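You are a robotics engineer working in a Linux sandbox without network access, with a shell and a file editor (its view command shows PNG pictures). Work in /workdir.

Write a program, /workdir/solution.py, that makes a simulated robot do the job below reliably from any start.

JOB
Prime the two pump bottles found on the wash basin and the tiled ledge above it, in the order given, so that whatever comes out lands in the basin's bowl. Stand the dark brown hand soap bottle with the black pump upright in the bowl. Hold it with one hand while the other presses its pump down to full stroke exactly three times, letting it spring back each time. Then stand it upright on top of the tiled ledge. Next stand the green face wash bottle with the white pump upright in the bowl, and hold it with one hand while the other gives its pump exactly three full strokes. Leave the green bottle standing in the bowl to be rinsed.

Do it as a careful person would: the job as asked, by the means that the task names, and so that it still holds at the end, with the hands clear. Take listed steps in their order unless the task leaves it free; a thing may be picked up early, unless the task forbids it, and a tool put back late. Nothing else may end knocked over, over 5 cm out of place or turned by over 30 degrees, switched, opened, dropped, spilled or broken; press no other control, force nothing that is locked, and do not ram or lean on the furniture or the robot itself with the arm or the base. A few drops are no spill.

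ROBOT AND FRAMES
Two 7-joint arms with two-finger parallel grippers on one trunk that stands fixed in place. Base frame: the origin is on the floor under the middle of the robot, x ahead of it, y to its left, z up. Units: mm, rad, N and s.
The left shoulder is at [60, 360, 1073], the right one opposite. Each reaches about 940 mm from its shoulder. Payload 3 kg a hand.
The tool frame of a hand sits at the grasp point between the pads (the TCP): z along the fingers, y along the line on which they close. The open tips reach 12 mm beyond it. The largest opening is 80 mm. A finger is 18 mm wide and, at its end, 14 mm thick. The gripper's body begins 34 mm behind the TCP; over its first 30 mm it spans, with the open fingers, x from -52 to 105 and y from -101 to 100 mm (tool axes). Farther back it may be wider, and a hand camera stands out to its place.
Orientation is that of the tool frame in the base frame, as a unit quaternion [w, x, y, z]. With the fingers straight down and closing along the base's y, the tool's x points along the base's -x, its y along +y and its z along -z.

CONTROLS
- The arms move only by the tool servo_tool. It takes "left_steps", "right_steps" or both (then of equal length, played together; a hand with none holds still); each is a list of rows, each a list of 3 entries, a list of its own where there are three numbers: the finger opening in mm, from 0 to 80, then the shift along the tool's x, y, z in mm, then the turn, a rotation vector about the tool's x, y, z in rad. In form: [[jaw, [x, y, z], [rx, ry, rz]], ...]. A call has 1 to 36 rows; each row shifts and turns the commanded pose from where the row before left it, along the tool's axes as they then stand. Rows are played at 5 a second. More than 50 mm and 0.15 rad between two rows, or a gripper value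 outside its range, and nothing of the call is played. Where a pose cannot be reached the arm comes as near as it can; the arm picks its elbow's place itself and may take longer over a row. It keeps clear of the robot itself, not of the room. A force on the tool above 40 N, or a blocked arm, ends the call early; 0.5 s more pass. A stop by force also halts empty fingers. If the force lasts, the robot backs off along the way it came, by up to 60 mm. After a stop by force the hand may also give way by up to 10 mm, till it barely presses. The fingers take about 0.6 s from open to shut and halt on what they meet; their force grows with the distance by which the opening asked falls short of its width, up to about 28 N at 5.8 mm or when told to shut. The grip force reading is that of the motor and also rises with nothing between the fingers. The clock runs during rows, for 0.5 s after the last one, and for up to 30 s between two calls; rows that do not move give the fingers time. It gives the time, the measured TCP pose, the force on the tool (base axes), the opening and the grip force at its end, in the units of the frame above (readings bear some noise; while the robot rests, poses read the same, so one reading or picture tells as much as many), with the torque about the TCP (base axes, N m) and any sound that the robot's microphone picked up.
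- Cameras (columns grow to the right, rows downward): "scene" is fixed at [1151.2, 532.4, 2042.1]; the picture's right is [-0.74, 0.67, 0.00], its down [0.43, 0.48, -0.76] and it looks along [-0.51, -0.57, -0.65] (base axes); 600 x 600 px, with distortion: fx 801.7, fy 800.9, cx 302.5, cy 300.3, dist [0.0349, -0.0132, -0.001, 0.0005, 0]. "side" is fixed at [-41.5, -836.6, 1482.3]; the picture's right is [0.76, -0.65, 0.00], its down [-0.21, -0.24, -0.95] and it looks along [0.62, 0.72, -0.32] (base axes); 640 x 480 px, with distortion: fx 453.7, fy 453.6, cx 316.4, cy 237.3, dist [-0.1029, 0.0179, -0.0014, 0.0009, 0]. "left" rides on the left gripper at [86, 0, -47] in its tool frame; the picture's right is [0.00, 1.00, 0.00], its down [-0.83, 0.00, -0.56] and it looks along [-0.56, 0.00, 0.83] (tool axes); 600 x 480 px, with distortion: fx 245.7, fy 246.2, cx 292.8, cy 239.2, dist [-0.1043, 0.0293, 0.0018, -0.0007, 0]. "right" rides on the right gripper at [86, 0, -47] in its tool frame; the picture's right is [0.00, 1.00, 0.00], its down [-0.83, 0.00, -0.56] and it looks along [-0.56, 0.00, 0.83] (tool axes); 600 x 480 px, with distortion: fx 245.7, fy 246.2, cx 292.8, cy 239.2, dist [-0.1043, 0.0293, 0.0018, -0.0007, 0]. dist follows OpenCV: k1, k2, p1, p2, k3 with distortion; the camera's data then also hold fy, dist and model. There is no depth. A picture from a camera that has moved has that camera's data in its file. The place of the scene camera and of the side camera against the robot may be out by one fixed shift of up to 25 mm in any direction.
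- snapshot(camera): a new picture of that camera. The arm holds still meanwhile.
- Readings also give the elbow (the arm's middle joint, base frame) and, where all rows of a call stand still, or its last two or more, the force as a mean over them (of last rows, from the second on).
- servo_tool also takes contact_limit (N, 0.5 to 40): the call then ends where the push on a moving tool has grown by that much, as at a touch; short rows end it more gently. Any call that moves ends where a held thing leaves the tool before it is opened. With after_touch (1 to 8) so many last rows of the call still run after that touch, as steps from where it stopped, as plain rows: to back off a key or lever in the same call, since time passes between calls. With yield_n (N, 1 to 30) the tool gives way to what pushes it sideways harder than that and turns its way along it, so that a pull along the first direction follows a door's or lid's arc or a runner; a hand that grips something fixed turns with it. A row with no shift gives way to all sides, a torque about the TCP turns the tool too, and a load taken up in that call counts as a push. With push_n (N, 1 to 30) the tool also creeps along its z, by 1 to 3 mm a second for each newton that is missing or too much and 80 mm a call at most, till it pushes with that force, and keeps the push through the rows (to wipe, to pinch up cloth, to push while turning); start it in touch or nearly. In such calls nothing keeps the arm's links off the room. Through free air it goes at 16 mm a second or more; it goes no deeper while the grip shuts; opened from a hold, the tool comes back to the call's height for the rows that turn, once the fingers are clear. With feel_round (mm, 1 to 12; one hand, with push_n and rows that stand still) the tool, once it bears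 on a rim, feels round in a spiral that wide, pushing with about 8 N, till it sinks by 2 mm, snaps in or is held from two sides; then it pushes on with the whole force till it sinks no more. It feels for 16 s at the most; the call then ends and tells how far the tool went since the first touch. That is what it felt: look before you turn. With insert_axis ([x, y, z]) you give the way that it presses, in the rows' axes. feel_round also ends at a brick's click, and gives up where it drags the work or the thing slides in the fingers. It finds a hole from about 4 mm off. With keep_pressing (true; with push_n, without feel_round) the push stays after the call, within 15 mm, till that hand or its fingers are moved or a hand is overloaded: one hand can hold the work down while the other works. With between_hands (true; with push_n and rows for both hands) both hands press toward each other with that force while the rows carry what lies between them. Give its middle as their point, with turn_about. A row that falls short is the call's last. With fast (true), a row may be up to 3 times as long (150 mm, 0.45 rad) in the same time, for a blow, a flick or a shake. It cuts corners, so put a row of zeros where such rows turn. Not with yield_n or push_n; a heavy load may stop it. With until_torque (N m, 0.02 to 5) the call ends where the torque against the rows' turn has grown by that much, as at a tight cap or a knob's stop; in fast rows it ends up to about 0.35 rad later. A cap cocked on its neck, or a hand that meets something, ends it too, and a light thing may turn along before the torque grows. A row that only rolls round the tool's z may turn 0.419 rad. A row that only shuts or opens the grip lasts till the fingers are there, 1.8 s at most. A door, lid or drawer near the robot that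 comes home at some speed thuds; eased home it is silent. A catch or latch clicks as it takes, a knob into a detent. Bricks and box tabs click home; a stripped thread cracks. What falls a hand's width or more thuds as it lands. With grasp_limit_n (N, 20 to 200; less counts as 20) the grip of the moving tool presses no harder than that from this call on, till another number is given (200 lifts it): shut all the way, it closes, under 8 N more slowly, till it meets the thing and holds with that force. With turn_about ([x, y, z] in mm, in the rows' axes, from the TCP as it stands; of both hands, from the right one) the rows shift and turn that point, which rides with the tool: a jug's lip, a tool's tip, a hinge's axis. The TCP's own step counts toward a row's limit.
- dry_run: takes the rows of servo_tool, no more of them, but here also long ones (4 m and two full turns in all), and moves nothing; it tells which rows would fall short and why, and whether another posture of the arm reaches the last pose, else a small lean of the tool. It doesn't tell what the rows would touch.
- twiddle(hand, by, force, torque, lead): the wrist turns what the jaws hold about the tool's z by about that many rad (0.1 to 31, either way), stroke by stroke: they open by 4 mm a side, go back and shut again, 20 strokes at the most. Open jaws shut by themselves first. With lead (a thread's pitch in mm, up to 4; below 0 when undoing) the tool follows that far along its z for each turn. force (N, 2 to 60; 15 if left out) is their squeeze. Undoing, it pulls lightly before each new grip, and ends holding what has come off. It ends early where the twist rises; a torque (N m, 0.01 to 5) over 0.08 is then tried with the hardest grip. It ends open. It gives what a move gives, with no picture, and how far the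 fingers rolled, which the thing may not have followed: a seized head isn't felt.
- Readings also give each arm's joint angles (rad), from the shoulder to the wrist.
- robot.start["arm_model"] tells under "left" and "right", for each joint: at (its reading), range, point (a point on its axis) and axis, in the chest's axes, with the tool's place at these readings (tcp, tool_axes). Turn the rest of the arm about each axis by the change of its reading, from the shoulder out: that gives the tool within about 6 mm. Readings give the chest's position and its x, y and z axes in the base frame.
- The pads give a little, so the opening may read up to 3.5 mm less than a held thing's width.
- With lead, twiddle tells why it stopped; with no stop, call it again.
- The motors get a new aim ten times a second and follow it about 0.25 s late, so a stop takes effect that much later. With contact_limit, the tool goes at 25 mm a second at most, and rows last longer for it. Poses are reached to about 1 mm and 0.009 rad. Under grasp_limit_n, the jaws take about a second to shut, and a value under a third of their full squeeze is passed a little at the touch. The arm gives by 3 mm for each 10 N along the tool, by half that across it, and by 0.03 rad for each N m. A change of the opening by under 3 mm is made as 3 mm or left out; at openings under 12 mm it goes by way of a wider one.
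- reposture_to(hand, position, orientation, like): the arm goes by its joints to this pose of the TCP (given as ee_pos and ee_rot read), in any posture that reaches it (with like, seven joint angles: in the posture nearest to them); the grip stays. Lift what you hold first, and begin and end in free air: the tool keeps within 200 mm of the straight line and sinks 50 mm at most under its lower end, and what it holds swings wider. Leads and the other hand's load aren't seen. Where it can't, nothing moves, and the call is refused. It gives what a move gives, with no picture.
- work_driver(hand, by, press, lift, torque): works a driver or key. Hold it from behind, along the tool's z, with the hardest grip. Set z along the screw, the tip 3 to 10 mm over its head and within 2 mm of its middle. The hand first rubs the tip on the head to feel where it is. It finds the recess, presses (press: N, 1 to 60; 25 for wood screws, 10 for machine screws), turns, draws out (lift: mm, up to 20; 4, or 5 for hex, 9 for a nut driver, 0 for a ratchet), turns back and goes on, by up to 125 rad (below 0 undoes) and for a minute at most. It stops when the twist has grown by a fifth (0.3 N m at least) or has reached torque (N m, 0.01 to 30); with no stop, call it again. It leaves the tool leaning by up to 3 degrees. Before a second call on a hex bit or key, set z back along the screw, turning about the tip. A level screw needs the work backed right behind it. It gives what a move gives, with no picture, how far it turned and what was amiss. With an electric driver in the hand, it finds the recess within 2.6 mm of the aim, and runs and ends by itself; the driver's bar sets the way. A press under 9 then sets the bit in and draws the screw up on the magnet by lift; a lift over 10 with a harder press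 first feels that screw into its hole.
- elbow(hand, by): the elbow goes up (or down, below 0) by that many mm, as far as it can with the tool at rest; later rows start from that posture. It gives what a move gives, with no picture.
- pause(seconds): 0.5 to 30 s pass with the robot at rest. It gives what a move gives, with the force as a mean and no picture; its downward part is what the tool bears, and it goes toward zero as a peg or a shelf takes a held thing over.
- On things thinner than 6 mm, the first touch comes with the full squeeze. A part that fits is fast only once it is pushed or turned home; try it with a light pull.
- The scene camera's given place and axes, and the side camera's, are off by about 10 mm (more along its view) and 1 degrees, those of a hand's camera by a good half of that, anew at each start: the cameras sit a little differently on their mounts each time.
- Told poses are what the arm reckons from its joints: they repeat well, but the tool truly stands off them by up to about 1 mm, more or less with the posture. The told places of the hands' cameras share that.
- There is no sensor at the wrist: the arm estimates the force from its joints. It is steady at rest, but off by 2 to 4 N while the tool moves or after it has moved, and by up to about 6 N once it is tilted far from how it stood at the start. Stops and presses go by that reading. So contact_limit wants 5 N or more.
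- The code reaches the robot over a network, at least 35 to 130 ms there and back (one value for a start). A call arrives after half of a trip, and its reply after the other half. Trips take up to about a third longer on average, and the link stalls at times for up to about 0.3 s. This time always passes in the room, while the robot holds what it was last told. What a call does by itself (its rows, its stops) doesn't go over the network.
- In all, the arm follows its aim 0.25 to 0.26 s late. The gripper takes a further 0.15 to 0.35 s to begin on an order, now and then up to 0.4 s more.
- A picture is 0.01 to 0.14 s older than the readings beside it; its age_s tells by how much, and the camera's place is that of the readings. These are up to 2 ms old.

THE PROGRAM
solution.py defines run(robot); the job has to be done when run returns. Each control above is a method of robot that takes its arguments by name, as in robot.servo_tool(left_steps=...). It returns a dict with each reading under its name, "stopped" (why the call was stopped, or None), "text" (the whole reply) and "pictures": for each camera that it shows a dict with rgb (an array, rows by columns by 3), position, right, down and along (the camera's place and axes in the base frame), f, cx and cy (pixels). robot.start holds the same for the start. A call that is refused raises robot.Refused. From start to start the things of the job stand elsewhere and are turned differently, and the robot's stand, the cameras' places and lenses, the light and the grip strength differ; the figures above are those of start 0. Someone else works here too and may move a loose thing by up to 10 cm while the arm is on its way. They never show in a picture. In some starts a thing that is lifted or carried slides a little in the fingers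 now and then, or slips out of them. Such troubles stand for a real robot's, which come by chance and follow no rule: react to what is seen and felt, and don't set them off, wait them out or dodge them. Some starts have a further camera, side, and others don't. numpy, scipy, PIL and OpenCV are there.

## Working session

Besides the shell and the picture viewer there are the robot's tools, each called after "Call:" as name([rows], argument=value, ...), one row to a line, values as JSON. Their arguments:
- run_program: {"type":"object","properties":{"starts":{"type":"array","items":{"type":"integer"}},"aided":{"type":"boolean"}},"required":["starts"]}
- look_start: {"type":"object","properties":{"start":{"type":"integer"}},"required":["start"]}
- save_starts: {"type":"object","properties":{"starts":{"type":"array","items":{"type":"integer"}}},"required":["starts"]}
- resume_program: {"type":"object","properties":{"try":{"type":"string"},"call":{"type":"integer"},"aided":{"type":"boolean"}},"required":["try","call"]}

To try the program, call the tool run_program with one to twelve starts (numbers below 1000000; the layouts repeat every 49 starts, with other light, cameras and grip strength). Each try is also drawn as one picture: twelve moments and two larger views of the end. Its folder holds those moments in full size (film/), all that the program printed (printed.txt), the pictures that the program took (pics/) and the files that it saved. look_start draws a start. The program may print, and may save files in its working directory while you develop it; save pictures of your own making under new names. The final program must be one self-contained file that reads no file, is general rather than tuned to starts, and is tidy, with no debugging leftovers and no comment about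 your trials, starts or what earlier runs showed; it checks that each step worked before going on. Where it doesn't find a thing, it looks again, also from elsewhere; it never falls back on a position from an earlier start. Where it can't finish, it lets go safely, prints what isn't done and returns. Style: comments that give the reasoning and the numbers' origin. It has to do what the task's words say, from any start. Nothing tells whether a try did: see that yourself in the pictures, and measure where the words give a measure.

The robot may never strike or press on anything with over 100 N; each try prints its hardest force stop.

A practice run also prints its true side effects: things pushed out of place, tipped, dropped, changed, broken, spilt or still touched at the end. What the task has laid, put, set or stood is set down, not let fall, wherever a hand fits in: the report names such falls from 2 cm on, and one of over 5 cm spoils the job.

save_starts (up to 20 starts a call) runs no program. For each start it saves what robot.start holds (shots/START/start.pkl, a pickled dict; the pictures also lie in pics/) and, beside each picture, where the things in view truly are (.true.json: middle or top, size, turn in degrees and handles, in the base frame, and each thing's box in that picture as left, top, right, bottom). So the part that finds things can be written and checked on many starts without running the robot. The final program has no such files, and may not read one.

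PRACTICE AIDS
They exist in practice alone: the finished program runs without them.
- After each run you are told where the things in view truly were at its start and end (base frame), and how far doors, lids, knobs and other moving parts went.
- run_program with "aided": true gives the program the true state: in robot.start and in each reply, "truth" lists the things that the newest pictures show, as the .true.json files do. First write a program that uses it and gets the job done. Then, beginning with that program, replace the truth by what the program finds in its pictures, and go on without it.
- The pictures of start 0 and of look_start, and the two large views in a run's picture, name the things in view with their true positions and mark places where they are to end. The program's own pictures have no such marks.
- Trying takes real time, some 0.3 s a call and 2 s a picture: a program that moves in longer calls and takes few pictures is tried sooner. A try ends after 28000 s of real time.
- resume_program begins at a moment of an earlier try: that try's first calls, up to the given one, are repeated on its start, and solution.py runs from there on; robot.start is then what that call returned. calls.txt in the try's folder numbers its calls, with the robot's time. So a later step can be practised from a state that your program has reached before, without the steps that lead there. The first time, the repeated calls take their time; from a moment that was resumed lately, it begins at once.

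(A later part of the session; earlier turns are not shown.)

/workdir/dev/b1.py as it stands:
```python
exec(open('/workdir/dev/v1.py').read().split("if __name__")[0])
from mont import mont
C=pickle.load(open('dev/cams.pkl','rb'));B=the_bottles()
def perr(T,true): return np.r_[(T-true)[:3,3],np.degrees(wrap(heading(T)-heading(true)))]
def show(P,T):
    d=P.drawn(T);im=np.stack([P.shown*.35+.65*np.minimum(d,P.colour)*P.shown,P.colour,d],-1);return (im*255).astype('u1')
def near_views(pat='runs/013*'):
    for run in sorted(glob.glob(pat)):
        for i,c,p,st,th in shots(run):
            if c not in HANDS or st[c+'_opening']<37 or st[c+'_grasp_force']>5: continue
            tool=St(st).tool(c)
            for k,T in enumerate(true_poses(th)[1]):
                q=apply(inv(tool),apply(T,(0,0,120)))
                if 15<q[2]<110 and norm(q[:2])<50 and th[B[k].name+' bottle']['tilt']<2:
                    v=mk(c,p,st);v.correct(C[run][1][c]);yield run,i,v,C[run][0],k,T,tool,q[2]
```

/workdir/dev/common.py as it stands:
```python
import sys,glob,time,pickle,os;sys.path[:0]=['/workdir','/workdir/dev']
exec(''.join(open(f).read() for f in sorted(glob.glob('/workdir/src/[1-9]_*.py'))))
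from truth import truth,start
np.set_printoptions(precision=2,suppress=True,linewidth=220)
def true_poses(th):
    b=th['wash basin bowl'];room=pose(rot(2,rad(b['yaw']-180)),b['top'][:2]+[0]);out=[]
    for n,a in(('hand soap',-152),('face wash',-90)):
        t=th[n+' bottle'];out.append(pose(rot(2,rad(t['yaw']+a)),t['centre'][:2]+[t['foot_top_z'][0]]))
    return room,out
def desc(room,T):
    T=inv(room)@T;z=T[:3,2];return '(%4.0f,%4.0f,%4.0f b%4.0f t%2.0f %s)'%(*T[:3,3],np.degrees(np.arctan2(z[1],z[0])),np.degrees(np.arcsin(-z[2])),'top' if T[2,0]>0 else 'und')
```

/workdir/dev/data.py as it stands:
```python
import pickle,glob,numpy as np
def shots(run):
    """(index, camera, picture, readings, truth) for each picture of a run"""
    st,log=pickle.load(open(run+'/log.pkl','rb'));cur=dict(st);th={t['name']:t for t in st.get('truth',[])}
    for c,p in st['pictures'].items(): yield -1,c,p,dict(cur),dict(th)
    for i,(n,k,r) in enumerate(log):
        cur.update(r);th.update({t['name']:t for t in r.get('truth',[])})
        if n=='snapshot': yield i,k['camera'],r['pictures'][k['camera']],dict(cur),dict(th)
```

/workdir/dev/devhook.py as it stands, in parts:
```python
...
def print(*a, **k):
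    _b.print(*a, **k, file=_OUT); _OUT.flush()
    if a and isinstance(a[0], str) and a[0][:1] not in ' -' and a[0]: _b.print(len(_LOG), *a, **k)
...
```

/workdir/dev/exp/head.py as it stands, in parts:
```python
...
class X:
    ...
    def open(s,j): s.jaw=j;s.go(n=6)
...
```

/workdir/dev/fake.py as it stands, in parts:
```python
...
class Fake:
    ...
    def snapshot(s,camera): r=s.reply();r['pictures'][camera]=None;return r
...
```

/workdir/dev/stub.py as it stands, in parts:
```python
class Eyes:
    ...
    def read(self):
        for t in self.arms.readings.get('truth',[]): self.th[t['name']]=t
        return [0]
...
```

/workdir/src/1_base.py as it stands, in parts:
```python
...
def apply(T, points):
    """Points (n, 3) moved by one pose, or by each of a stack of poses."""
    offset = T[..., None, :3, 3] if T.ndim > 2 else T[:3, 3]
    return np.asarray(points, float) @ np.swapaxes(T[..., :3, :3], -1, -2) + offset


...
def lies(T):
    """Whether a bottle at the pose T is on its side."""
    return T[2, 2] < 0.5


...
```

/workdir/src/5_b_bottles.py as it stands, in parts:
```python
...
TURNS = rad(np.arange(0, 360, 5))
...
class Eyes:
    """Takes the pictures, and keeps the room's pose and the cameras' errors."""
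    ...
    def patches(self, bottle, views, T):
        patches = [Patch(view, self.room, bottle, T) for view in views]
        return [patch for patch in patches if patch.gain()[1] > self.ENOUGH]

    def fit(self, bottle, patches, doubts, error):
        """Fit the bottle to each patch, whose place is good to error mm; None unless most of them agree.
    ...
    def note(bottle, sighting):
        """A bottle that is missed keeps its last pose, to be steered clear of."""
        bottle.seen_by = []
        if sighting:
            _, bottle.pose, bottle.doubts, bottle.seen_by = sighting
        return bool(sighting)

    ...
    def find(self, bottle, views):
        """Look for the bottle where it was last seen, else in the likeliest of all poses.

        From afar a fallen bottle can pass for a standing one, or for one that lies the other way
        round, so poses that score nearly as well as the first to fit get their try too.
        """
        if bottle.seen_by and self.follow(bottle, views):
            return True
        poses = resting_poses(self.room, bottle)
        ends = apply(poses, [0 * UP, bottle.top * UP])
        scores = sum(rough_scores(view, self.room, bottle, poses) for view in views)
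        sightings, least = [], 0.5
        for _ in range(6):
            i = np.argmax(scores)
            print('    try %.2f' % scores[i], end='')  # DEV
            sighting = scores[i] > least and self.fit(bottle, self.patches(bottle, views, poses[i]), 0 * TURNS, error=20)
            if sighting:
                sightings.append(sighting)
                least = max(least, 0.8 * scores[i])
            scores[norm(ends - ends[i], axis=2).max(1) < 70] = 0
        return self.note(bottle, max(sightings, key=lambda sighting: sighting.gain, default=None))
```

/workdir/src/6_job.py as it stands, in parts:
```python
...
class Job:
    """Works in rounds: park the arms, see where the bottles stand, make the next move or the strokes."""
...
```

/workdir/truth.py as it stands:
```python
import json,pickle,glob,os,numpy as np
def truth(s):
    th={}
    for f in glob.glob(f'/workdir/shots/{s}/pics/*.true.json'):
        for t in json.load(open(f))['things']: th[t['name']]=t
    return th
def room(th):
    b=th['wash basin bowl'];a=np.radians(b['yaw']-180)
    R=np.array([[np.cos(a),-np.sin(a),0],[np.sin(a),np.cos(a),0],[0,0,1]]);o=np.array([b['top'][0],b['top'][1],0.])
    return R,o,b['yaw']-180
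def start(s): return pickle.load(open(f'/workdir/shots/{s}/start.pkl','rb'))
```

```bash
cd /workdir; cat src/6_job.py; cat build.py dev/devhook.py
```

```text
# ------------------------------------------------------------------ the job

class Job:
    """Works in rounds: park the arms, see where the bottles stand, make the next move or the strokes."""

    STROKES = 3
    ROUNDS = 20         # five do the job; the rest are for setbacks
    FULL_PUSH = 30.0    # N; a pump takes 25 N at most, and the arm stops itself at 40 N
    GIVE = 0.3          # mm by which the arm gives for each N along the tool

    def __init__(self, robot):
        self.arms = Arms(robot)
        self.eyes = Eyes(self.arms)
        self.bottles = the_bottles()
        self.plan, self.rng = None, np.random.default_rng(0)
        self.way_out = {hand: [] for hand in HANDS}     # poses that lead back to free air
        self.strokes = {bottle: 0 for bottle in self.bottles}
        self.unseen = list(self.bottles)

    def others(self, bottle):
        return [other for other in self.bottles if other is not bottle]

    # Going there and back.

    def travel(self, hand, way, obstacles, then=()):
        """Go through free air, checking after every two legs that the rest, and what follows then, still fits."""
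        for i in range(0, len(way), 2):
            self.arms.glide(hand, way[i:i + 2], step=TRAVEL_STEP)
            rest = way[i + 2:] + list(then)
            if rest and not self.plan.arm_fits(hand, rest, obstacles):
                raise Setback(f"the {hand} arm strays from the posture that was foreseen")

    def go_to_stage(self, hand, visit, bottles, then=()):
        self.arms.jaw[hand] = float(visit.jaw)
        self.travel(hand, list(visit.way[:-2]), self.plan.around(hand, bottles), [*visit.way[-2:], *then])
        print('  stage', hand, 'off %.2f' % np.abs(self.arms.joints(hand) - visit.track[sum(Planner.TRAVEL)]).max(), 'merit %.0f' % visit.merit)  # DEV

    def park(self, hand):
        way, self.way_out[hand] = self.way_out[hand], []
        if way:
            self.arms.glide(hand, way)
        self.arms.jaw[hand] = 80.0
        obstacles = self.plan.around(hand, self.bottles)
        for _ in range(4):
            if np.abs(self.arms.joints(hand) - PARKED).max() < 0.35:
                return
            way = self.plan.homeward(hand, obstacles)
            if way is None: print('  no way home', hand, self.arms.joints(hand))  # DEV
            if way is not None:
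                self.travel(hand, way, obstacles)
        if norm(self.arms.tool(hand)[:3, 3] - tool_pose(hand, PARKED)[:3, 3]) > 50:
            raise Setback(f"the {hand} arm finds no way back")

    def park_both(self):
        """An arm that can't get out yet may be able to once the other has."""
        try:
            self.park("left")
        finally:
            self.park("right")

    # Looking.

    def learn_room(self, views):
        """Fit the room to the views and, if that works, look for the bottles in them afresh."""
        if not self.eyes.find_room(views):
            return False
        self.plan = Planner(self.eyes.room, self.arms.joints, self.rng)
        for bottle in self.bottles:
            bottle.pose, bottle.seen_by = None, []
            self.eyes.find(bottle, views[:len(self.eyes.first_views)])
        return True

    def look_around(self):
        """The first pictures are good enough to park by; those from the parking places make the fit exact."""
        views = self.eyes.first_views
        if self.learn_room(views):
            self.park_both()
        else:
            # The arms start in free air, and the parking places lie over the robot itself.
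            for hand in HANDS:
                self.arms.glide(hand, [shifted(self.arms.tool(hand), 80 * UP), tool_pose(hand, PARKED)])
        if not self.learn_room(views + self.eyes.views()) and self.plan is None:
            raise GiveUp("the wash basin wasn't found")

    def survey(self):
        """Find the bottles with the arms parked, and any that is missing from other places as well."""
        views = self.eyes.views()
        self.unseen = [bottle for bottle in self.bottles if not self.eyes.find(bottle, views)]
        for hand in 2 * HANDS:
            lookout = self.unseen and self.plan.lookout(hand)
            if lookout:
                self.go_to_stage(hand, lookout, [])
                near = self.eyes.views(hand)
                self.unseen = [bottle for bottle in self.unseen
                               if not (self.eyes.find(bottle, near + views) or self.eyes.find(bottle, near))]
                self.park(hand)

    # Taking hold and carrying.

    def take_hold(self, hand, visit, bottle, width, then=()):
        """Bring the open hand round the bottle, looking on the way, and shut it.  Returns the aim's correction."""
        arms, eyes, planned, target = self.arms, self.eyes, bottle.pose, visit.way[-1]
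        gone = Setback(f"the {bottle.name} bottle isn't as it seemed from afar")
        self.go_to_stage(hand, visit, self.others(bottle), then)
        if eyes.follow(bottle, eyes.views(hand, *sorted(set(bottle.seen_by) - set(HANDS)))) is False:
            raise gone
        self.way_out[hand] = [visit.way[-3]]
        # At the second stop the fingertips are level with the near side of the collar.
        for short in (STAND_OFF, 28):
            arms.glide(hand, [backed(target, short)])
            seen = eyes.follow(bottle, eyes.views(hand))
            self.way_out[hand] = [backed(target, STAND_OFF), visit.way[-3]]
            shift = apply(bottle.pose, bottle.middle) - apply(planned, bottle.middle)
            target = shifted(visit.way[-1], shift)
            if not (seen and norm(shift) < 12 and norm(turn_between(planned, bottle.pose)) < rad(17)
                    and self.plan.grip_fits(hand, target, visit.jaw, self.bottles)):
                raise gone
        arms.glide(hand, [target], step=8)
        arms.set_jaw(hand, 0)
        print('  grip', hand, visit.jaw, arms.opening(hand), arms.readings[hand + '_grasp_force'], arms.readings[hand + '_wrist_force'], shift)  # DEV
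        if not width - 4 < arms.opening(hand) < width + 4:
            arms.set_jaw(hand, visit.jaw)
            raise Setback(f"the fingers missed the {bottle.name} bottle")
        return shift

    def stands(self, hand):
        """Whether the held bottle bears on something: 2.5 mm of the arm's give are a push of some 13 N."""
        before = self.arms.tool(hand)
        self.arms.try_glide(hand, [shifted(before, -2.5 * UP)] * 6)
        print('  stands? sank %.1f' % (before[2, 3] - self.arms.tool(hand)[2, 3]), self.arms.lift_force(hand))  # DEV
        return before[2, 3] - self.arms.tool(hand)[2, 3] < 1.2

    def set_down(self, hand, end, grip, jaw):
        """Lower the bottle till it stands and let go, leaving the open hand at the pose end.

        A bottle that has slid stands sooner.  The force is only an estimate, so an early touch is
        tried with a push, unless the pads are on the pump's head, which that would work.
        """
        arms = self.arms
        arms.glide(hand, [shifted(end, LIFT * UP)], step=8)
        for _ in range(6):
            touched = arms.try_glide(hand, [shifted(end, -15 * UP)], step=2.5, contact_limit=8)
            early = arms.tool(hand)[2, 3] - end[2, 3] > 4
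            print('  down', touched and touched[:20], '%.1f' % (arms.tool(hand)[2, 3] - end[2, 3]), arms.opening(hand))  # DEV
            if not (touched and arms.holds(hand)):
                break
            if not early or arms.opening(hand) < grip - 2 or self.stands(hand):
                if early:
                    # The nozzle may have come to lie on a finger, which has to sink away before it moves far.
                    arms.set_jaw(hand, min(jaw, grip + 10))
                    why = arms.try_glide(hand, [end], step=4, contact_limit=12)
                    print('  sunk', why and why[:20], '%.1f' % (arms.tool(hand)[2, 3] - end[2, 3]))  # DEV
                return arms.set_jaw(hand, jaw)
        raise Setback("the bottle wasn't felt to stand")

    def put_back(self, hand, way, start, grip, jaw):
        """After a mishap, stand the bottle where it came from or, failing that, on what is straight below."""
        arms = self.arms
        try:
            if arms.holds(hand):
                arms.glide(hand, way, step=12)
                return self.set_down(hand, start, grip, jaw)
        except Setback:
            if arms.holds(hand):
                arms.try_glide(hand, [shifted(arms.tool(hand), (BOWL_Z - LEDGE_Z - 100) * UP)], step=4, contact_limit=8)
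                arms.set_jaw(hand, 80)
        # The bottle is loose somewhere under the fingers, so they leave it upward.
        above = shifted(arms.tool(hand), 20 * UP)
        self.way_out[hand] = [above, backed(above, STAND_OFF)]

    def move(self, bottle, transfer):
        arms, hand, jaw = self.arms, transfer.hand, transfer.visit.jaw
        shift = self.take_hold(hand, transfer.visit, bottle, transfer.width, transfer.carry + transfer.away)
        start, grip, (lift, via, over, end) = arms.tool(hand), arms.opening(hand), transfer.carry
        way_back = [shifted(lift, shift)]
        try:
            arms.glide(hand, way_back, step=8)
            print('  lifted', arms.opening(hand))  # DEV
            # The pump's head is 3 mm slimmer than the collar, and a shoulder tapers.
            if abs(arms.opening(hand) - grip) > 2:
                raise Setback(f"the {bottle.name} bottle slid in the fingers")
            for T in (via, over):
                arms.glide(hand, [T], step=16)
                way_back.insert(0, T)
                print('  leg', arms.opening(hand), end='')  # DEV
            self.set_down(hand, end, grip, jaw)
        except Setback:
            self.put_back(hand, way_back, start, grip, jaw)
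            raise
        place = end @ inv(transfer.tool)
        bottle.pose = pose(rot(2, heading(end @ inv(start) @ bottle.pose)), place[:3, 3])
        self.way_out[hand] = transfer.away[1:]
        arms.glide(hand, transfer.away[:1], step=12)
        if not self.eyes.follow(bottle, self.eyes.views(hand)):
            raise Setback(f"the {bottle.name} bottle doesn't stand where it was put")

    def bring(self, bottle, places, merits):
        """Stand the bottle at one of the places or, failing that, where it is easier to take."""
        others = self.others(bottle)
        transfer = self.plan.transfer(bottle, places, merits, others)
        if transfer is None:
            print('  SPARE')  # DEV
            transfer = self.plan.transfer(bottle, *self.plan.spare_places(bottle, others), others)
        if transfer is None:
            raise Setback(f"no way was found to take the {bottle.name} bottle")
        print('-- move', bottle.name, transfer.hand, 'm%.0f' % transfer.merit, DESC(self.plan.room, transfer.visit.way[-1]), DESC(self.plan.room, transfer.carry[-1]), self.arms.readings['t'])  # DEV
        self.move(bottle, transfer)

    # Pumping.

    def stroke(self, hand, bottom):
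        """Press the pump to its stop, which the tool should meet at the pose bottom, and let it spring back.

        The stop is reached when the tool sinks no more though it is told to, or pushes harder than
        any pump resists.  The steps are small enough to stay under the arm's force limit.
        """
        arms, free, full = self.arms, self.arms.lift_force(hand), False
        try:
            # The pump's spring takes some 15 N, for which the arm gives by about 4 mm.
            overloaded = arms.try_glide(hand, [shifted(bottom, -4 * UP)], step=3)
            height = arms.tool(hand)[2, 3] - bottom[2, 3]
            while not (full or overloaded) and height > -5:
                step = np.clip(self.GIVE * (self.FULL_PUSH + 2 - (arms.lift_force(hand) - free)), 1, 2.5)
                overloaded = arms.try_glide(hand, [shifted(arms.tool(hand), -step * UP)], step=2)
                last, height = height, arms.tool(hand)[2, 3] - bottom[2, 3]
                push = arms.lift_force(hand) - free
                print('    push %.1f %.1f' % (push, height), overloaded or '', end='')  # DEV
                full = push > self.FULL_PUSH or (push > 15 and last - height < step / 6)
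            print()  # DEV
        finally:
            arms.try_glide(hand, [shifted(bottom, (Bottle.STROKE + 8 + self.GIVE * self.FULL_PUSH) * UP)], step=4)
            arms.call("pause", seconds=1)
        return bool(full or overloaded) and abs(height) < 5

    def prime(self, bottle, priming):
        arms, holder, presser = self.arms, priming.hand, OTHER[priming.hand]
        print('-- prime', holder, 'm%.0f' % priming.merit, DESC(self.plan.room, priming.hold.way[-1]), DESC(self.plan.room, priming.press.way[-1]), self.arms.readings['t'])  # DEV
        shift = self.take_hold(holder, priming.hold, bottle, 2 * bottle.collar[2])
        try:
            stage, above, bottom = priming.press.way[-3:]
            bottom = shifted(bottom, shift)
            self.go_to_stage(presser, priming.press, self.others(bottle))
            self.way_out[presser] = [above, stage]
            arms.glide(presser, [above])
            arms.glide(presser, [shifted(bottom, (Bottle.STROKE + 8) * UP)], step=8)
            while not self.primed(bottle):
                if not arms.holds(holder):
                    raise Setback(f"the {bottle.name} bottle is no longer held")
                if not self.stroke(presser, bottom):
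                    raise Setback("the pump wasn't felt to reach its stop")
                self.strokes[bottle] += 1
        finally:
            try:
                self.park(presser)
            finally:
                arms.set_jaw(holder, priming.hold.jaw)

    # The steps.

    def where(self, bottle):
        """The bottle's place in the room frame; nan if it has never been seen."""
        return np.full(3, np.nan) if bottle.pose is None else apply(inv(self.plan.room), bottle.pose[:3, 3])

    def primed(self, bottle):
        return self.strokes[bottle] == self.STROKES

    def in_bowl(self, bottle):
        return abs(self.where(bottle)[2] - BOWL_Z) < 10

    def on_ledge(self, bottle):
        u, _, z = self.where(bottle)
        return abs(z - LEDGE_Z) < 10 and u > WALL_U + bottle.half_axes[0]

    def to_bowl(self, bottle):
        self.bring(bottle, *self.plan.bowl_places(bottle, self.others(bottle)))

    def to_ledge(self, bottle):
        self.bring(bottle, *self.plan.ledge_places(self.others(bottle)))

    def to_primed(self, bottle):
        """Prime the bottle if it stands with its nozzle over the bowl's floor, within both hands' reach."""
        u, v, _ = self.where(bottle)
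        ready = self.in_bowl(bottle) and abs(u) < 65 and abs(v) < 115
        primings = self.plan.primings(bottle, bottle.pose, self.others(bottle)) if ready else []
        if primings:
            self.prime(bottle, primings[0])
        else:
            self.to_bowl(bottle)

    def undone(self):
        """What is still to do, in its order: the bottle, the move that gets on with it, and its name."""
        soap, wash = self.bottles
        steps = [(soap, self.primed, self.to_primed, "prime the hand soap in the bowl"),
                 (soap, self.on_ledge, self.to_ledge, "stand the hand soap on the ledge"),
                 (wash, self.primed, self.to_primed, "prime the face wash in the bowl"),
                 (wash, self.in_bowl, self.to_bowl, "leave the face wash standing in the bowl")]
        return [(bottle, move, name) for bottle, done, move, name in steps if not done(bottle)]

    def do(self):
        for _ in range(self.ROUNDS):
            try:
                if self.plan is None:
                    self.look_around()
                self.park_both()
                self.survey()
                if not self.undone():
                    return
                bottle, move, _ = self.undone()[0]
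                if bottle in self.unseen:
                    raise GiveUp(f"the {bottle.name} bottle isn't seen anywhere")
                move(bottle)
            except Setback as setback:
                print(f"Setback: {setback}")
        raise GiveUp("there were too many setbacks")


def run(robot):
    job = Job(robot)
    try:
        job.do()
    except GiveUp as reason:
        # Every move ends with open fingers, whatever befalls it, so only the arms are left to clear.
        print(f"Giving up: {reason}.")
        if job.plan is not None:
            with suppress(Setback):
                job.park_both()
    for _, _, name in job.undone():
        print(f"Not done: {name}.")
    for bottle in job.unseen:
        print(f"The {bottle.name} bottle wasn't seen at the end.")
"""python3 build.py final|dev|stub"""
import sys,glob,re
mode=sys.argv[1];parts=sorted(glob.glob('/workdir/src/[1-9]_*.py'))
if mode=='stub': parts=[p for p in parts if '/5_' not in p];parts.insert(-1,'/workdir/dev/stub.py')
text='\n'.join(open(p).read().rstrip('\n')+'\n' for p in parts)
if mode=='final': text=''.join(l for l in text.splitlines(True) if '# DEV' not in l)
else: text+=open('/workdir/dev/devhook.py').read()
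text=re.sub(r'\n{2,}(# -{10})',r'\n\n\n\1',text)
compile(text,'solution.py','exec');open('/workdir/solution.py','w').write(text);print(mode,text.count('\n'),'lines')

import pickle as _pickle, time as _time, traceback as _tb
np.set_printoptions(precision=1, suppress=True, linewidth=200)
_LOG = []
import builtins as _b
_OUT = open('trace.txt', 'w')
def print(*a, **k):
    _b.print(*a, **k, file=_OUT); _OUT.flush()
    if a and isinstance(a[0], str) and a[0][:1] not in ' -' and a[0]: _b.print(len(_LOG), *a, **k)
def DESC(room,T):
    T=inv(room)@T;z=T[:3,2];return '(%.0f,%.0f,%.0f b%.0f t%.0f %s)'%(*T[:3,3],np.degrees(np.arctan2(z[1],z[0])),np.degrees(np.arcsin(-np.clip(z[2],-1,1))),'top' if T[2,0]>0 else 'und')
_call0, _run0 = Arms.call, run
def _call(self, name, **k):
    q0 = {h: self.joints(h) for h in HANDS}
    try:
        r = _call0(self, name, **k)
    except Setback as e:
        print('  REFUSED', len(_LOG), str(e)[:200]); raise
    _LOG.append((name, k, dict(r)))
    return r
Arms.call = _call
def run(robot):
    try: _run0(robot)
    except Exception: _tb.print_exc(); print(_tb.format_exc()[-900:])
    finally:
        print('calls', len(_LOG), 'cpu %.0f' % _time.process_time())
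        _pickle.dump((robot.start, _LOG), open('log.pkl', 'wb'))
```

```bash
cd /workdir; cat dev/stub.py dev/fake.py dev/c2.py; cat dev/exp/head.py
```

```text
class Eyes:
    def __init__(self, arms):
        self.arms=arms;self.th={};self.room=None
        self.first_views=self.read()
    def read(self):
        for t in self.arms.readings.get('truth',[]): self.th[t['name']]=t
        return [0]
    def views(self,*cams):
        for c in cams or ['scene']: self.arms.picture(c)
        return self.read()
    def find_room(self,views):
        b=self.th['wash basin bowl'];self.room=pose(rot(2,rad(b['yaw']-180)),b['top'][:2]+[0]);return True
    def true(self,bottle):
        t=self.th[bottle.name+' bottle'];a=-152 if bottle.name=='hand soap' else -90
        return pose(rot(2,rad(t['yaw']+a)),t['centre'][:2]+[t['foot_top_z'][0]]) if t['tilt']<20 else None
    def follow(self,bottle,views):
        T=self.true(bottle)
        if T is None or bottle.pose is None or norm((T-bottle.pose)[:3,3])>25: return False
        bottle.pose=T;return True
    def find(self,bottle,views):
        T=self.true(bottle)
        if T is None or getattr(self.arms.robot,'blind',lambda:False)(): return False
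        bottle.pose=T;return True
"""kinematic stand-in for the robot: python3 dev/fake.py [-v] [-r] starts..."""
import sys,io,contextlib,time,os;sys.path[:0]=['/workdir','/workdir/dev']
import glob
parts=[p for p in sorted(glob.glob('/workdir/src/[1-9]_*.py')) if '/5_' not in p];parts.insert(-1,'/workdir/dev/stub.py')
for p in parts: exec(compile(open(p).read(),p,'exec'))
exec(open('/workdir/dev/devhook.py').read().split('_call0')[0])
from truth import truth,start
NAMES=(('hand soap',-152),('face wash',-90))
class Fake:
    class Refused(Exception): pass
    def __init__(s,n,rand=False):
        s.th=truth(n%49);st=start(n%49);s.rng=np.random.default_rng(n);s.t=0;s.calls=0
        b=s.th['wash basin bowl'];s.room=pose(rot(2,rad(b['yaw']-180)),b['top'][:2]+[0]);s.B=the_bottles()
        for b,(nm,a) in zip(s.B,NAMES):
            t=s.th[nm+' bottle'];b.pose=pose(rot(2,rad(t['yaw']+a)),t['centre'][:2]+[t['foot_top_z'][0]]);b.n=0;b.down=False
        if rand:
            U=s.rng.uniform
            s.B[0].pose=s.room@pose(rot(2,U(-4,4)),(U(195,255),U(-255,-50) if U()<.85 else U(80,190),DECK_Z));s.B[1].pose=s.room@pose(rot(2,U(-4,4)),(U(317,420),U(-230,240),LEDGE_Z))
        s.q={h:np.array(st[h+'_joint angles']) for h in HANDS};s.cmd={h:tool_pose(h,s.q[h]) for h in HANDS};s.open={h:80. for h in HANDS};s.held={h:None for h in HANDS};s.F={h:0 for h in HANDS}
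        s.worst=(99,);s.start=s.reply()
    def reply(s,stopped=None):
        r=dict(t=round(s.t,1),stopped=stopped,pictures={})
        for h in HANDS:
            T=tool_pose(h,s.q[h]);x,y,z,w=Rotation.from_matrix(T[:3,:3]).as_quat()
            r.update({h+'_ee_pos':T[:3,3]+s.rng.normal(0,.3,3),h+'_ee_rot':[w,x,y,z],h+'_joint angles':s.q[h],h+'_opening':round(s.open[h],1),h+'_grasp_force':30*(s.held[h] is not None),h+'_wrist_force':np.array([0,0,s.F[h]])+s.rng.normal(0,.7,3)})
        r['truth']=[s.th['wash basin bowl']]
        for b,(nm,a) in zip(s.B,NAMES):
            r['truth']+=[dict(name=nm+' bottle',centre=list(b.pose[:3,3]),yaw=np.degrees(heading(b.pose))-a,tilt=0,foot_top_z=[b.pose[2,3]]),dict(name=nm+' pump',now=11*b.down)]
        return r
    def snapshot(s,camera): r=s.reply();r['pictures'][camera]=None;return r
    def pause(s,seconds): s.t+=seconds;return s.reply()
    def ground(s,p):
        u,v,z=apply(inv(s.room),p);return LEDGE_Z if u>290 else DECK_Z if u>160 else BOWL_Z
    def servo_tool(s,contact_limit=None,**k):
        s.calls+=1;(key,rows),=k.items();h=key[:-6];s.t+=.7;stop=None;track=[];drift=s.rng.normal(0,.03)
        assert 1<=len(rows)<=36
        for j,d,r in rows:
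            assert norm(d)<=50 and norm(r)<=.15 and 0<=j<=80
            s.t+=.2;s.cmd[h]=s.cmd[h]@pose(Rotation.from_rotvec(r).as_matrix(),d);T=s.cmd[h];s.F[h]=0
            if s.held[h] and j>s.open[h]+3: b=s.held[h][0];s.held[h]=None;b.pose=pose(rot(2,heading(b.pose)),(*b.pose[:2,3],s.ground(b.pose[:3,3])))
            if not s.held[h]:
                for b in s.B:
                    p=apply(inv(b.pose),apply(T,(0,0,3)))
                    if j==0 and s.open[h]>30 and norm(p[:2])<8 and 60<p[2]<140: s.held[h]=(b,inv(T)@b.pose);s.open[h]=2*b.collar[2] if p[2]>110 else 2*b.half_axes[1]
                if not s.held[h]: s.open[h]=j
            if s.held[h]:
                b,g=s.held[h];foot=(T@g)[:3,3];pen=s.ground(foot)-foot[2]
                if pen>0 and pen<60:
                    T=shifted(T,pen*UP);s.F[h]=pen/.2
                b.pose=T@g
            elif s.open[h]<5:
                for b in s.B:
                    low=moved(T,hand_balls(0)[-16:]);low=low[np.argmin(low[:,2]-low[:,3])];p=apply(inv(b.pose),low[:3]-low[3]*UP)
                    if norm(p[:2])<16 and p[2]<b.top:
                        pen=b.top-11-p[2];s.F[h]=max(pen/.3,min((b.top-p[2])/.3,15));T=shifted(T,s.F[h]*.3*UP)
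                        if pen>4.5 and not b.down: b.down=True;b.n+=1
                    elif norm(p[:2])<16: b.down=False
            Tm=MIRROR@T@MIRROR if h=='left' else T;q=s.q[h][None]
            q0=q
            for G in between(frames('right',q)[:,8],Tm[None],2)+[Tm[None]]:
                X,J=jacobian(q);q=q+least_change(J,np.c_[(G[:,:3,3]-X[:,:3,3])/300,turn_between(X,G)])
            n=np.linalg.svd(J[0].T)[2][-1];q=q+n*np.sign(n[0])*drift*norm(q-q0)*(3 if abs(q[0,1])<.25 else .7)
            if joint_room(q)[0]<-.0 : stop='joint end';print('  JOINT END',q);s.cmd[h]=tool_pose(h,s.q[h]);break
            s.q[h]=q[0];track.append(q[0])
            if contact_limit and s.F[h]>contact_limit or s.F[h]>40: stop='the force on the tool changed';s.cmd[h]=T;s.F[h]=0;break
        if track:
            ob=Obstacles(s.room);Q=np.array(track);g=ob.whole_gap(h,Q,s.open[h]).min()
            for b in s.B:
                if not any(x and x[0] is b for x in s.held.values()): g=min(g,Obstacles(pose(p=(5000,0,0)),moved(b.pose,b.balls)).whole_gap(h,Q,s.open[h]).min())
            g=min(g,ball_gap(robot_balls(h,Q,s.open[h])[:,:-16],robot_balls(OTHER[h],s.q[OTHER[h]],s.open[OTHER[h]])[0]).min())
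            s.worst=min(s.worst,(round(float(g),1),s.calls))
        return s.reply(stop)
if __name__=='__main__':
  for n in [int(a) for a in sys.argv[1:] if a[0]!='-']:
    f=Fake(n,'-r' in sys.argv);t=time.time();out=io.StringIO()
    with contextlib.redirect_stdout(sys.stdout if '-v' in sys.argv else out): run(f)
    o=out.getvalue();ok=[b.n for b in f.B]==[3,3] and f.B[0].pose[2,3]==LEDGE_Z and f.B[1].pose[2,3]==BOWL_Z
    print(n,'OK' if ok else 'FAIL','t%.0f cpu%.0f calls%d'%(f.t,time.time()-t,f.calls),'gap',f.worst,' '.join(__import__('re').findall(r' m(-?\d+) ',o)),'off',max(__import__('re').findall(r'off (\S+)',o)+['0']),[l.strip()[:70] for l in o.splitlines() if l[:3] in('Try','Not') or 'SPARE' in l or 'END' in l],flush=True)
"""python3 dev/c2.py run k mx my mz px py pz  call,call,.. [call,..] : find in the first group, follow in the rest"""
exec(open('/workdir/dev/v1.py').read().split("if __name__")[0])
from data import shots
def load(run):
    S=list(shots(run));V={}
    for i,c,p,st,th in S: V.setdefault(i+1,[]).append((c,p,st))
    n=len(V[0]);first=[mk(*a) for a in V[0]]+[mk(*V[i][0]) for i in sorted(V)[1:n+1]]
    ey=Eyes.__new__(Eyes);ey.find_room(first)
    def views(ids):
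        out=[mk(*V[i][0]) for i in ids]
        for v in out: v.correct(ey.errors[v.camera])
        return out
    return ey,views,V
def lerr(b,k,mid,pump):
    m=apply(b.pose,(0,0,(69,66)[k]));p=apply(b.pose,((6.2,0,161),(5,0,154))[k]);d=(p-m)-(np.array(pump)-mid)
    return 'mid',np.round(m-mid),'pump',np.round(d),'lying' if lies(b.pose) else 'STANDING'
if __name__=='__main__':
    ey,views,V=load(sys.argv[1]);k=int(sys.argv[2]);mid,pump=np.array(sys.argv[3:9],float).reshape(2,3);b=the_bottles()[k]
    for n,g in enumerate(sys.argv[9:]):
        t=time.time();ok=(ey.follow if n else ey.find)(b,views([int(a) for a in g.split(',')]));print('\n',ok,b.pose is not None and lerr(b,k,mid,pump),'%.0f s'%(time.time()-t))
import numpy as np, pickle
from scipy.spatial.transform import Rotation
np.set_printoptions(precision=1,suppress=True)
class X:
    def __init__(s,robot,h): s.r=robot;s.h=h;s.last=dict(robot.start);s.log=[];s.jaw=0
    def R(s):
        w,x,y,z=s.last[s.h+'_ee_rot'];return Rotation.from_quat([x,y,z,w]).as_matrix()
    def say(s,tag,r): print(tag,r.get('t'),r[s.h+'_ee_pos'],'F',r[s.h+'_wrist_force'],r.get(s.h+'_mean force'),'T',r[s.h+'_wrist_torque'],'o',r[s.h+'_opening'],(r['stopped'] or '')[:60])
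    def go(s,d=(0,0,0),n=1,tool=False,**k):
        d=np.array(d,float)/n
        if not tool: d=s.R().T@d
        r=s.r.servo_tool(**{s.h+'_steps':[[s.jaw,d.tolist(),[0,0,0]]]*n},**k);s.last.update(r);s.log.append(('servo',k,dict(r)));s.say(str(d*n),r);return r
    def open(s,j): s.jaw=j;s.go(n=6)
    def pic(s,c=None):
        r=s.r.snapshot(camera=c or s.h);s.log.append(('snapshot',{'camera':c or s.h},dict(r)));print('pic',len(s.log))
    def save(s): pickle.dump((s.r.start,s.log),open('log.pkl','wb'))
```

```bash
cd /workdir; grep -n "" runs/014_start200/calls.txt | sed -n 140,175p | cut -c1-150; ls runs/014_start200 runs/016_start207; history | tail -3; cat dev/c1.py; cat dev/v1.py | head -30
```

```text
140:140 272.4 s servo_tool
141:141 274.4 s servo_tool
142:142 274.4 s snapshot
143:143 276.4 s servo_tool
144:144 280.8 s servo_tool
145:145 282.7 s servo_tool
146:146 285.9 s servo_tool
147:147 285.9 s snapshot
148:148 286.1 s snapshot
149:149 286.1 s snapshot
150:150 286.2 s snapshot
151:151 293.2 s servo_tool
152:152 295.0 s servo_tool
153:153 296.6 s servo_tool
154:154 296.6 s snapshot
155:155 296.7 s snapshot
156:156 299.9 s servo_tool
157:157 301.6 s servo_tool
158:158 303.4 s servo_tool
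159:159 303.4 s snapshot
160:160 303.5 s snapshot
161:161 303.6 s snapshot
162:162 303.6 s snapshot
163:163 309.3 s servo_tool
164:164 311.1 s servo_tool
165:165 312.8 s servo_tool
166:166 312.9 s snapshot
167:167 313.0 s snapshot
168:168 314.7 s servo_tool
169:169 314.7 s snapshot
170:170 316.4 s servo_tool
171:171 319.3 s servo_tool
172:172 321.2 s servo_tool
173:173 323.0 s servo_tool
174:174 323.0 s snapshot
175:175 323.1 s snapshot
runs/014_start200:
calls.txt
film
film.png
log.pkl
pics
printed.txt
solution.py

runs/016_start207:
calls.txt
film
film.png
log.pkl
pics
printed.txt
solution.py
trace.txt
"""far find on the 52 saved starts"""
exec(open('/workdir/dev/b1.py').read())
import io,contextlib
CS=pickle.load(open('dev/cams_start.pkl','rb'));E=[[],[]];t=time.time()
for s in range(int(sys.argv[1]),52,int(sys.argv[2])):
    V,true=start_views(s);ey=Eyes.__new__(Eyes);ey.room,errs=CS[s]
    for v in V: v.correct(errs[v.camera])
    for k,T in enumerate(true_poses(truth(s))[1]):
        b=the_bottles()[k];out=io.StringIO()
        with contextlib.redirect_stdout(out): ok=ey.find(b,V)
        if not ok or lies(b.pose): print(s,k,'not found' if not ok else 'LYING',out.getvalue(),flush=True);continue
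        e=perr(b.pose,T);E[k].append(np.r_[e,out.getvalue().count('fit')])
        if norm(e[:3])>12 or abs(e[3])>20: print(s,k,E[k][-1],flush=True)
print(time.time()-t)
for k in (0,1): print(np.percentile(E[k],[0,50,100],axis=0))
exec(open('/workdir/dev/common.py').read())
from data import shots
class St(Arms):
    def __init__(s,st): s.readings=st
def mk(c,p,st): v=View(c,p,St(st));v.st=St(st);return v
def err(room,true): D=inv(true)@room;return np.r_[apply(D,(240,-150,0))[:2]-(240,-150),np.degrees(heading(D))]
def first_views(run):
    V=[];seen=set()
    for i,c,p,st,th in shots(run):
        if i<0: V.append(mk(c,p,st));true=true_poses(th)[0]
        elif c in HANDS and c not in seen and np.abs(st[c+'_joint angles']-PARKED).max()<.45 and st[c+'_opening']>78: V.append(mk(c,p,st));seen.add(c)
    return V,true
def start_views(s):
    st=start(s);return [mk(c,p,st) for c,p in st['pictures'].items()],true_poses(truth(s))[0]
K=np.array([1,1,1,57.3,57.3,57.3])
if __name__=='__main__':
  for name,items in(('runs',sorted(glob.glob('runs/013*'))),('shots',range(52))):
    E=[];C=[]
    for s in items:
        V,true=first_views(s) if name=='runs' else start_views(s)
        r,errs,ok=fit_room(V,true@pose(rot(2,.015),(8,-8,0)));E.append(err(r,true));C+=[errs[h]*K for h in HANDS]
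        if '-v' in sys.argv or norm(E[-1][:2])>5: print(s,E[-1],[(v.camera[:2],int(o[:len(MARKS)].sum()),int(o[len(MARKS):].sum())) for v,o in zip(V,ok)],flush=True)
    print(name,np.mean(E,0),np.std(E,0),np.mean(C,0),np.std(C,0))
```

```bash
cd /workdir; tail -30 runs/014_start200/trace.txt | cut -c1-200; echo; tail -30 runs/016_start207/trace.txt | cut -c1-200; ls runs/014_start200/*.json runs/014_start200/*.txt; tail -20 runs/014_start200/printed.txt
```

```text
    push 16.1 0.1     push 21.3 -0.5     push 25.5 -0.6 
    push 16.5 0.5     push 20.4 -0.4     push 27.0 -0.5 
    push 17.7 0.4     push 18.8 -0.5     push 27.1 -0.6 
-- move hand soap right m118 (-29,-54,900 b-70 t40 top) (343,-299,1329 b-30 t40 top) 184.9
  stage right off 0.01 merit 60
  grip right 58.0 28.1 22.3 [-4.0, 0.2, 0.5] [1.7 0.1 0. ]
  lifted 28.1
  leg 28.1  leg 28.1  down stopped in row 20 (r 0.4 28.1
-- move face wash left m119 (330,-105,1321 b25 t20 top) (-30,52,892 b90 t20 top) 240.7
  stage left off 0.03 merit 60
  grip left 58.0 28.2 21.8 [-3.9, 3.4, -1.9] [-1.1  2.9  0. ]
  lifted 28.2
Setback: the left hand stayed 62 mm short: stopped in row 11 (left hand): the held thing left the tool; the commanded pose is now the measured one
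  stage left off 0.01 merit 59
-- move face wash right m116 (-29,-52,893 b-80 t40 top) (-32,54,893 b20 t40 top) 320.5
  stage right off 0.00 merit 60
Setback: the face wash bottle doesn't stand as it seemed to
  stage left off 0.02 merit 60
  stage right off 0.02 merit 60
  stage left off 0.01 merit 60
-- prime left m129 (24,-67,892 b-85 t10 top) (24,-71,929 b35 t55 top) 426.1
Setback: the left arm strays from the posture that was foreseen
  stage left off 0.00 merit 60
  stage right off 0.01 merit 60
  stage left off 0.01 merit 60
  stage right off 0.01 merit 60
Giving up: the face wash bottle isn't seen standing anywhere.
Not done: prime the face wash in the bowl.
The face wash bottle wasn't seen standing at the end.
calls 214 cpu 158
runs/014_start200/calls.txt
runs/014_start200/printed.txt
-- move hand soap left m121 (20,-4,900 b90 t20 top) (344,117,1328 b70 t20 top) 515.9
  stage left off 0.04 merit 60
Setback: the hand soap bottle doesn't stand as it seemed to
-- move hand soap left m121 (20,-4,900 b85 t20 top) (344,117,1328 b70 t20 top) 534.8
  stage left off 0.04 merit 60
Setback: the hand soap bottle doesn't stand as it seemed to
-- move hand soap left m122 (22,8,900 b85 t20 top) (344,197,1328 b70 t20 top) 556.6
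  stage left off 0.01 merit 60
Setback: the hand soap bottle doesn't stand as it seemed to
-- move hand soap left m121 (20,-4,900 b90 t20 top) (344,197,1328 b70 t20 top) 577.9
  stage left off 0.03 merit 60
Setback: the hand soap bottle doesn't stand as it seemed to
-- move hand soap left m120 (21,9,900 b85 t20 top) (344,197,1328 b70 t20 top) 599.4
  stage left off 0.01 merit 59
Setback: the hand soap bottle doesn't stand as it seemed to
Giving up: there were too many setbacks.
Not done: stand the hand soap on the ledge.
Not done: prime the face wash in the bowl.
Not done: leave the face wash standing in the bowl.
calls 371 cpu 154tail: cannot open 'runs/014_start200/trace.txt' for reading: No such file or directory
ls: cannot access 'runs/014_start200/*.json': No such file or directory
```

```bash
cd /workdir; python3 - <<'E'
p='src/5_b_bottles.py';s=open(p).read()
old="""        return self.note(bottle, max(sightings, key=lambda sighting: sighting.gain, default=None))
"""
new="""        best = max(sightings, key=lambda sighting: sighting.gain, default=None)
        if best and lies(best.pose):
            # The rough score hardly tells how far along its own axis it lies, so it is fitted once more.
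            best = self.fit(bottle, self.patches(bottle, views, best.pose), 0 * TURNS, error=20) or best
        return self.note(bottle, best)
"""
assert old in s
open(p,'w').write(s.replace(old,new))
E
grep -n "" runs/016_start207/calls.txt | sed -n 122,145p | cut -c1-100; python3 dev/log.py 016_start207 126 134 | cut -c1-220; cat dev/log.py
```

```text
122:122 276.0 s snapshot
123:123 277.6 s servo_tool
124:124 277.7 s snapshot
125:125 279.3 s servo_tool
126:126 281.6 s servo_tool
127:127 283.2 s servo_tool
128:128 285.8 s servo_tool
129:129 287.9 s servo_tool
130:130 289.9 s servo_tool
131:131 292.2 s servo_tool
132:132 294.3 s servo_tool
133:133 294.4 s snapshot
134:134 294.5 s snapshot
135:135 294.6 s snapshot
136:136 294.7 s snapshot
137:137 302.7 s servo_tool
138:138 304.9 s servo_tool
139:139 307.6 s servo_tool
140:140 307.6 s snapshot
141:141 315.8 s servo_tool
142:142 317.9 s servo_tool
143:143 320.5 s servo_tool
144:144 352.6 s servo_tool
145:145 355.2 s servo_tool
import pickle,sys,numpy as np
np.set_printoptions(precision=2,suppress=True,linewidth=200)
st,log=pickle.load(open(sys.argv[1]+'/log.pkl','rb'))
a,b=(int(sys.argv[2]),int(sys.argv[3])) if len(sys.argv)>3 else (0,len(log))
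for i,(n,k,r) in list(enumerate(log,1))[a-1 if a else 0:b]:
    if n=='snapshot': print(i,n,k['camera'],r.get('t'));continue
    h=k.get('hand') or ('left' if 'left_steps' in k else 'right')
    print(i,n[:5],h[0],r['t'],len(k.get(h+'_steps',[])),r[h+'_ee_pos'],'F',r[h+'_wrist_force'],'o',r[h+'_opening'],(np.array(k['like']),np.array(r[h+'_joint angles'])) if 'like' in k and len(sys.argv)>4 else '',r['stopped'] or '')Traceback (most recent call last):
  File "/workdir/dev/log.py", line 3, in <module>
    st,log=pickle.load(open(sys.argv[1]+'/log.pkl','rb'))
                       ~~~~^^^^^^^^^^^^^^^^^^^^^^^^^^^^^
FileNotFoundError: [Errno 2] No such file or directory: '016_start207/log.pkl'
```

```bash
cd /workdir; cat > dev/resumehook.py <<'E'

_PRIMED = (3, 0)
_init0 = Job.__init__
def _init(self, robot):
    pics = {}
    for cam in ('scene', 'side', 'left', 'right'):
        try: pics[cam] = robot.snapshot(camera=cam)['pictures'][cam]
        except robot.Refused: pass
    robot.start['pictures'] = pics
    _init0(self, robot)
    for b, n in zip(self.bottles, _PRIMED): self.strokes[b] = n
Job.__init__ = _init
_note0 = Eyes.note
def _note(self, bottle, sighting):
    ok = _note0(bottle, sighting)
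    th = {t['name']: t for t in self.arms.readings.get('truth', [])}
    t, p = th.get(bottle.name + ' bottle'), th.get(bottle.name + ' pump')
    if ok and t:
        k = int(bottle.name != 'hand soap')
        m = apply(bottle.pose, (0, 0, (69, 66)[k])); pp = apply(bottle.pose, ((6.2, 0, 161), (5, 0, 154))[k])
        print('      TRUTH', bottle.name, t['centre'], 'tilt', t.get('tilt'), 'err', m - t['centre'], 'pump', p and p.get('centre') and (pp - m) - (np.array(p['centre']) - t['centre']))
    return ok
Eyes.note = _note
E
python3 - <<'E'
p='/workdir/build.py';s=open(p).read()
s=s.replace("text=re.sub(","if mode=='resume': text+=open('/workdir/dev/resumehook.py').read().replace('(3, 0)',sys.argv[2] if len(sys.argv)>2 else '(3, 0)')\ntext=re.sub(")
open(p,'w').write(s)
E
python3 -c "
from truth import truth
import json
t=truth(0)
for k in t:
    if 'pump' in k or 'bottle' in k: print(json.dumps(t[k]))
"; python3 build.py resume; python3 dev/log.py runs/016_start207 126 134 | cut -c1-220
```

```text
{"name": "hand soap bottle", "centre": [440.0, -375.0, 949.0], "size": [68.0, 49.0, 139.0], "yaw": 63.0, "tilt": 0, "foot_top_z": [880.0, 1019.0]}
{"name": "hand soap pump", "centre": [440.0, -381.0, 1041.0], "handles": [[440.0, -375.0, 1046.0]], "moves": "slides", "axis": [0.0, 0.0, -1.0], "now": -0.0, "shut_open": [0.0, 11.0]}
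{"name": "face wash bottle", "centre": [704.0, -375.0, 1261.0], "size": [64.0, 64.0, 132.0], "yaw": 153.0, "tilt": 0, "foot_top_z": [1195.0, 1327.0]}
{"name": "face wash pump", "centre": [706.0, -371.0, 1349.0], "handles": [[704.0, -375.0, 1355.0]], "moves": "slides", "axis": [0.0, 0.0, -1.0], "now": -0.0, "shut_open": [0.0, 11.0]}
resume 1647 lines
126 servo l 281.6 6 [740.7, 52.0, 1320.9] F [-3.9, 3.4, -1.9] o 28.2  
127 servo l 283.2 5 [739.6, 52.1, 1360.1] F [-4.8, 2.8, -6.7] o 28.2  
128 servo l 285.8 15 [606.6, 84.1, 1374.5] F [-2.2, 2.8, -1.3] o 0.0  stopped in row 11 (left hand): the held thing left the tool; the commanded pose is now the measured one
129 servo l 287.9 7 [570.0, 12.5, 1423.5] F [-2.4, 1.6, -3.5] o 0.0  
130 servo l 289.9 5 [507.1, 114.7, 1454.3] F [-1.4, 2.5, -1.2] o 80.1  
131 servo l 292.2 7 [389.1, 275.8, 1438.7] F [-1.7, 1.0, 1.0] o 80.1  
132 servo l 294.3 8 [230.8, 359.4, 1404.5] F [-1.8, 1.3, -0.1] o 80.1  
133 snapshot left None
134 snapshot right None
```

Call:
resume_program(try="016_start207", call=132, aided=true)

```text
start 207: the program ran to its end; ended at 543 s after 113 calls; force stops 0; side effects: none; picture: runs/017_start207/film.png
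truly, at the start (base frame, mm): hand soap bottle middle [615.0, 41.0, 949.0], turned -37.0 degrees; wash basin bowl top [410.0, 155.0, 766.0], turned 180.0 degrees; hand soap pump middle [609.0, 42.0, 1041.0], slid to -0.0 (shut 0.0, open 11.0); tiled ledge top [800.0, -200.0, 1195.0], turned 180.0 degrees; face wash bottle middle [743.0, 52.0, 1261.0], turned 125.0 degrees; face wash pump middle [747.0, 55.0, 1349.0], slid to -0.0 (shut 0.0, open 11.0)
truly, at the end (base frame, mm): hand soap bottle middle [755.0, -142.0, 1264.0], turned 73.0 degrees; wash basin bowl top [410.0, 155.0, 766.0], turned 180.0 degrees; hand soap pump middle [756.0, -148.0, 1356.0], slid to -0.0 (shut 0.0, open 11.0); tiled ledge top [800.0, -200.0, 1195.0], turned 180.0 degrees; face wash bottle middle [380.0, 205.0, 833.0], turned -119.0 degrees; face wash pump middle [376.0, 208.0, 921.0], slid to -0.0 (shut 0.0, open 11.0)
truly, parts that move: hand soap pump slides from 0 (shut) to 11 (open) mm: -0 at the start, -0 to 11 on the way, -0 at the end; face wash pump slides from 0 (shut) to 11 (open) mm: -0 at the start, -0 to 11 on the way, -0 at the end; dental wall cabinet right door turns from 0 (shut) to 100 (open) degrees: 0 at the start, 0 to 0 on the way, 0 at the end; basin tap lever turns from 0 (shut) to 24 (open) degrees: -0 at the start, -0 to -0 on the way, -0 at the end; basin tap collar turns from -45 (shut) to 45 (open) degrees: 0 at the start, 0 to 1.3 on the way, 1.3 at the end; full flush key slides from 0 (shut) to 5 (open) mm: -0 at the start, -0 to -0 on the way, -0 at the end; short flush key slides from 0 (shut) to 5 (open) mm: -0 at the start, -0 to -0 on the way, -0 at the end; electric toothbrush power button slides from 0 (shut) to 3 (open) mm: -0 at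 the start, -0 to -0 on the way, -0 at the end
109 calls 109 cpu 71
```

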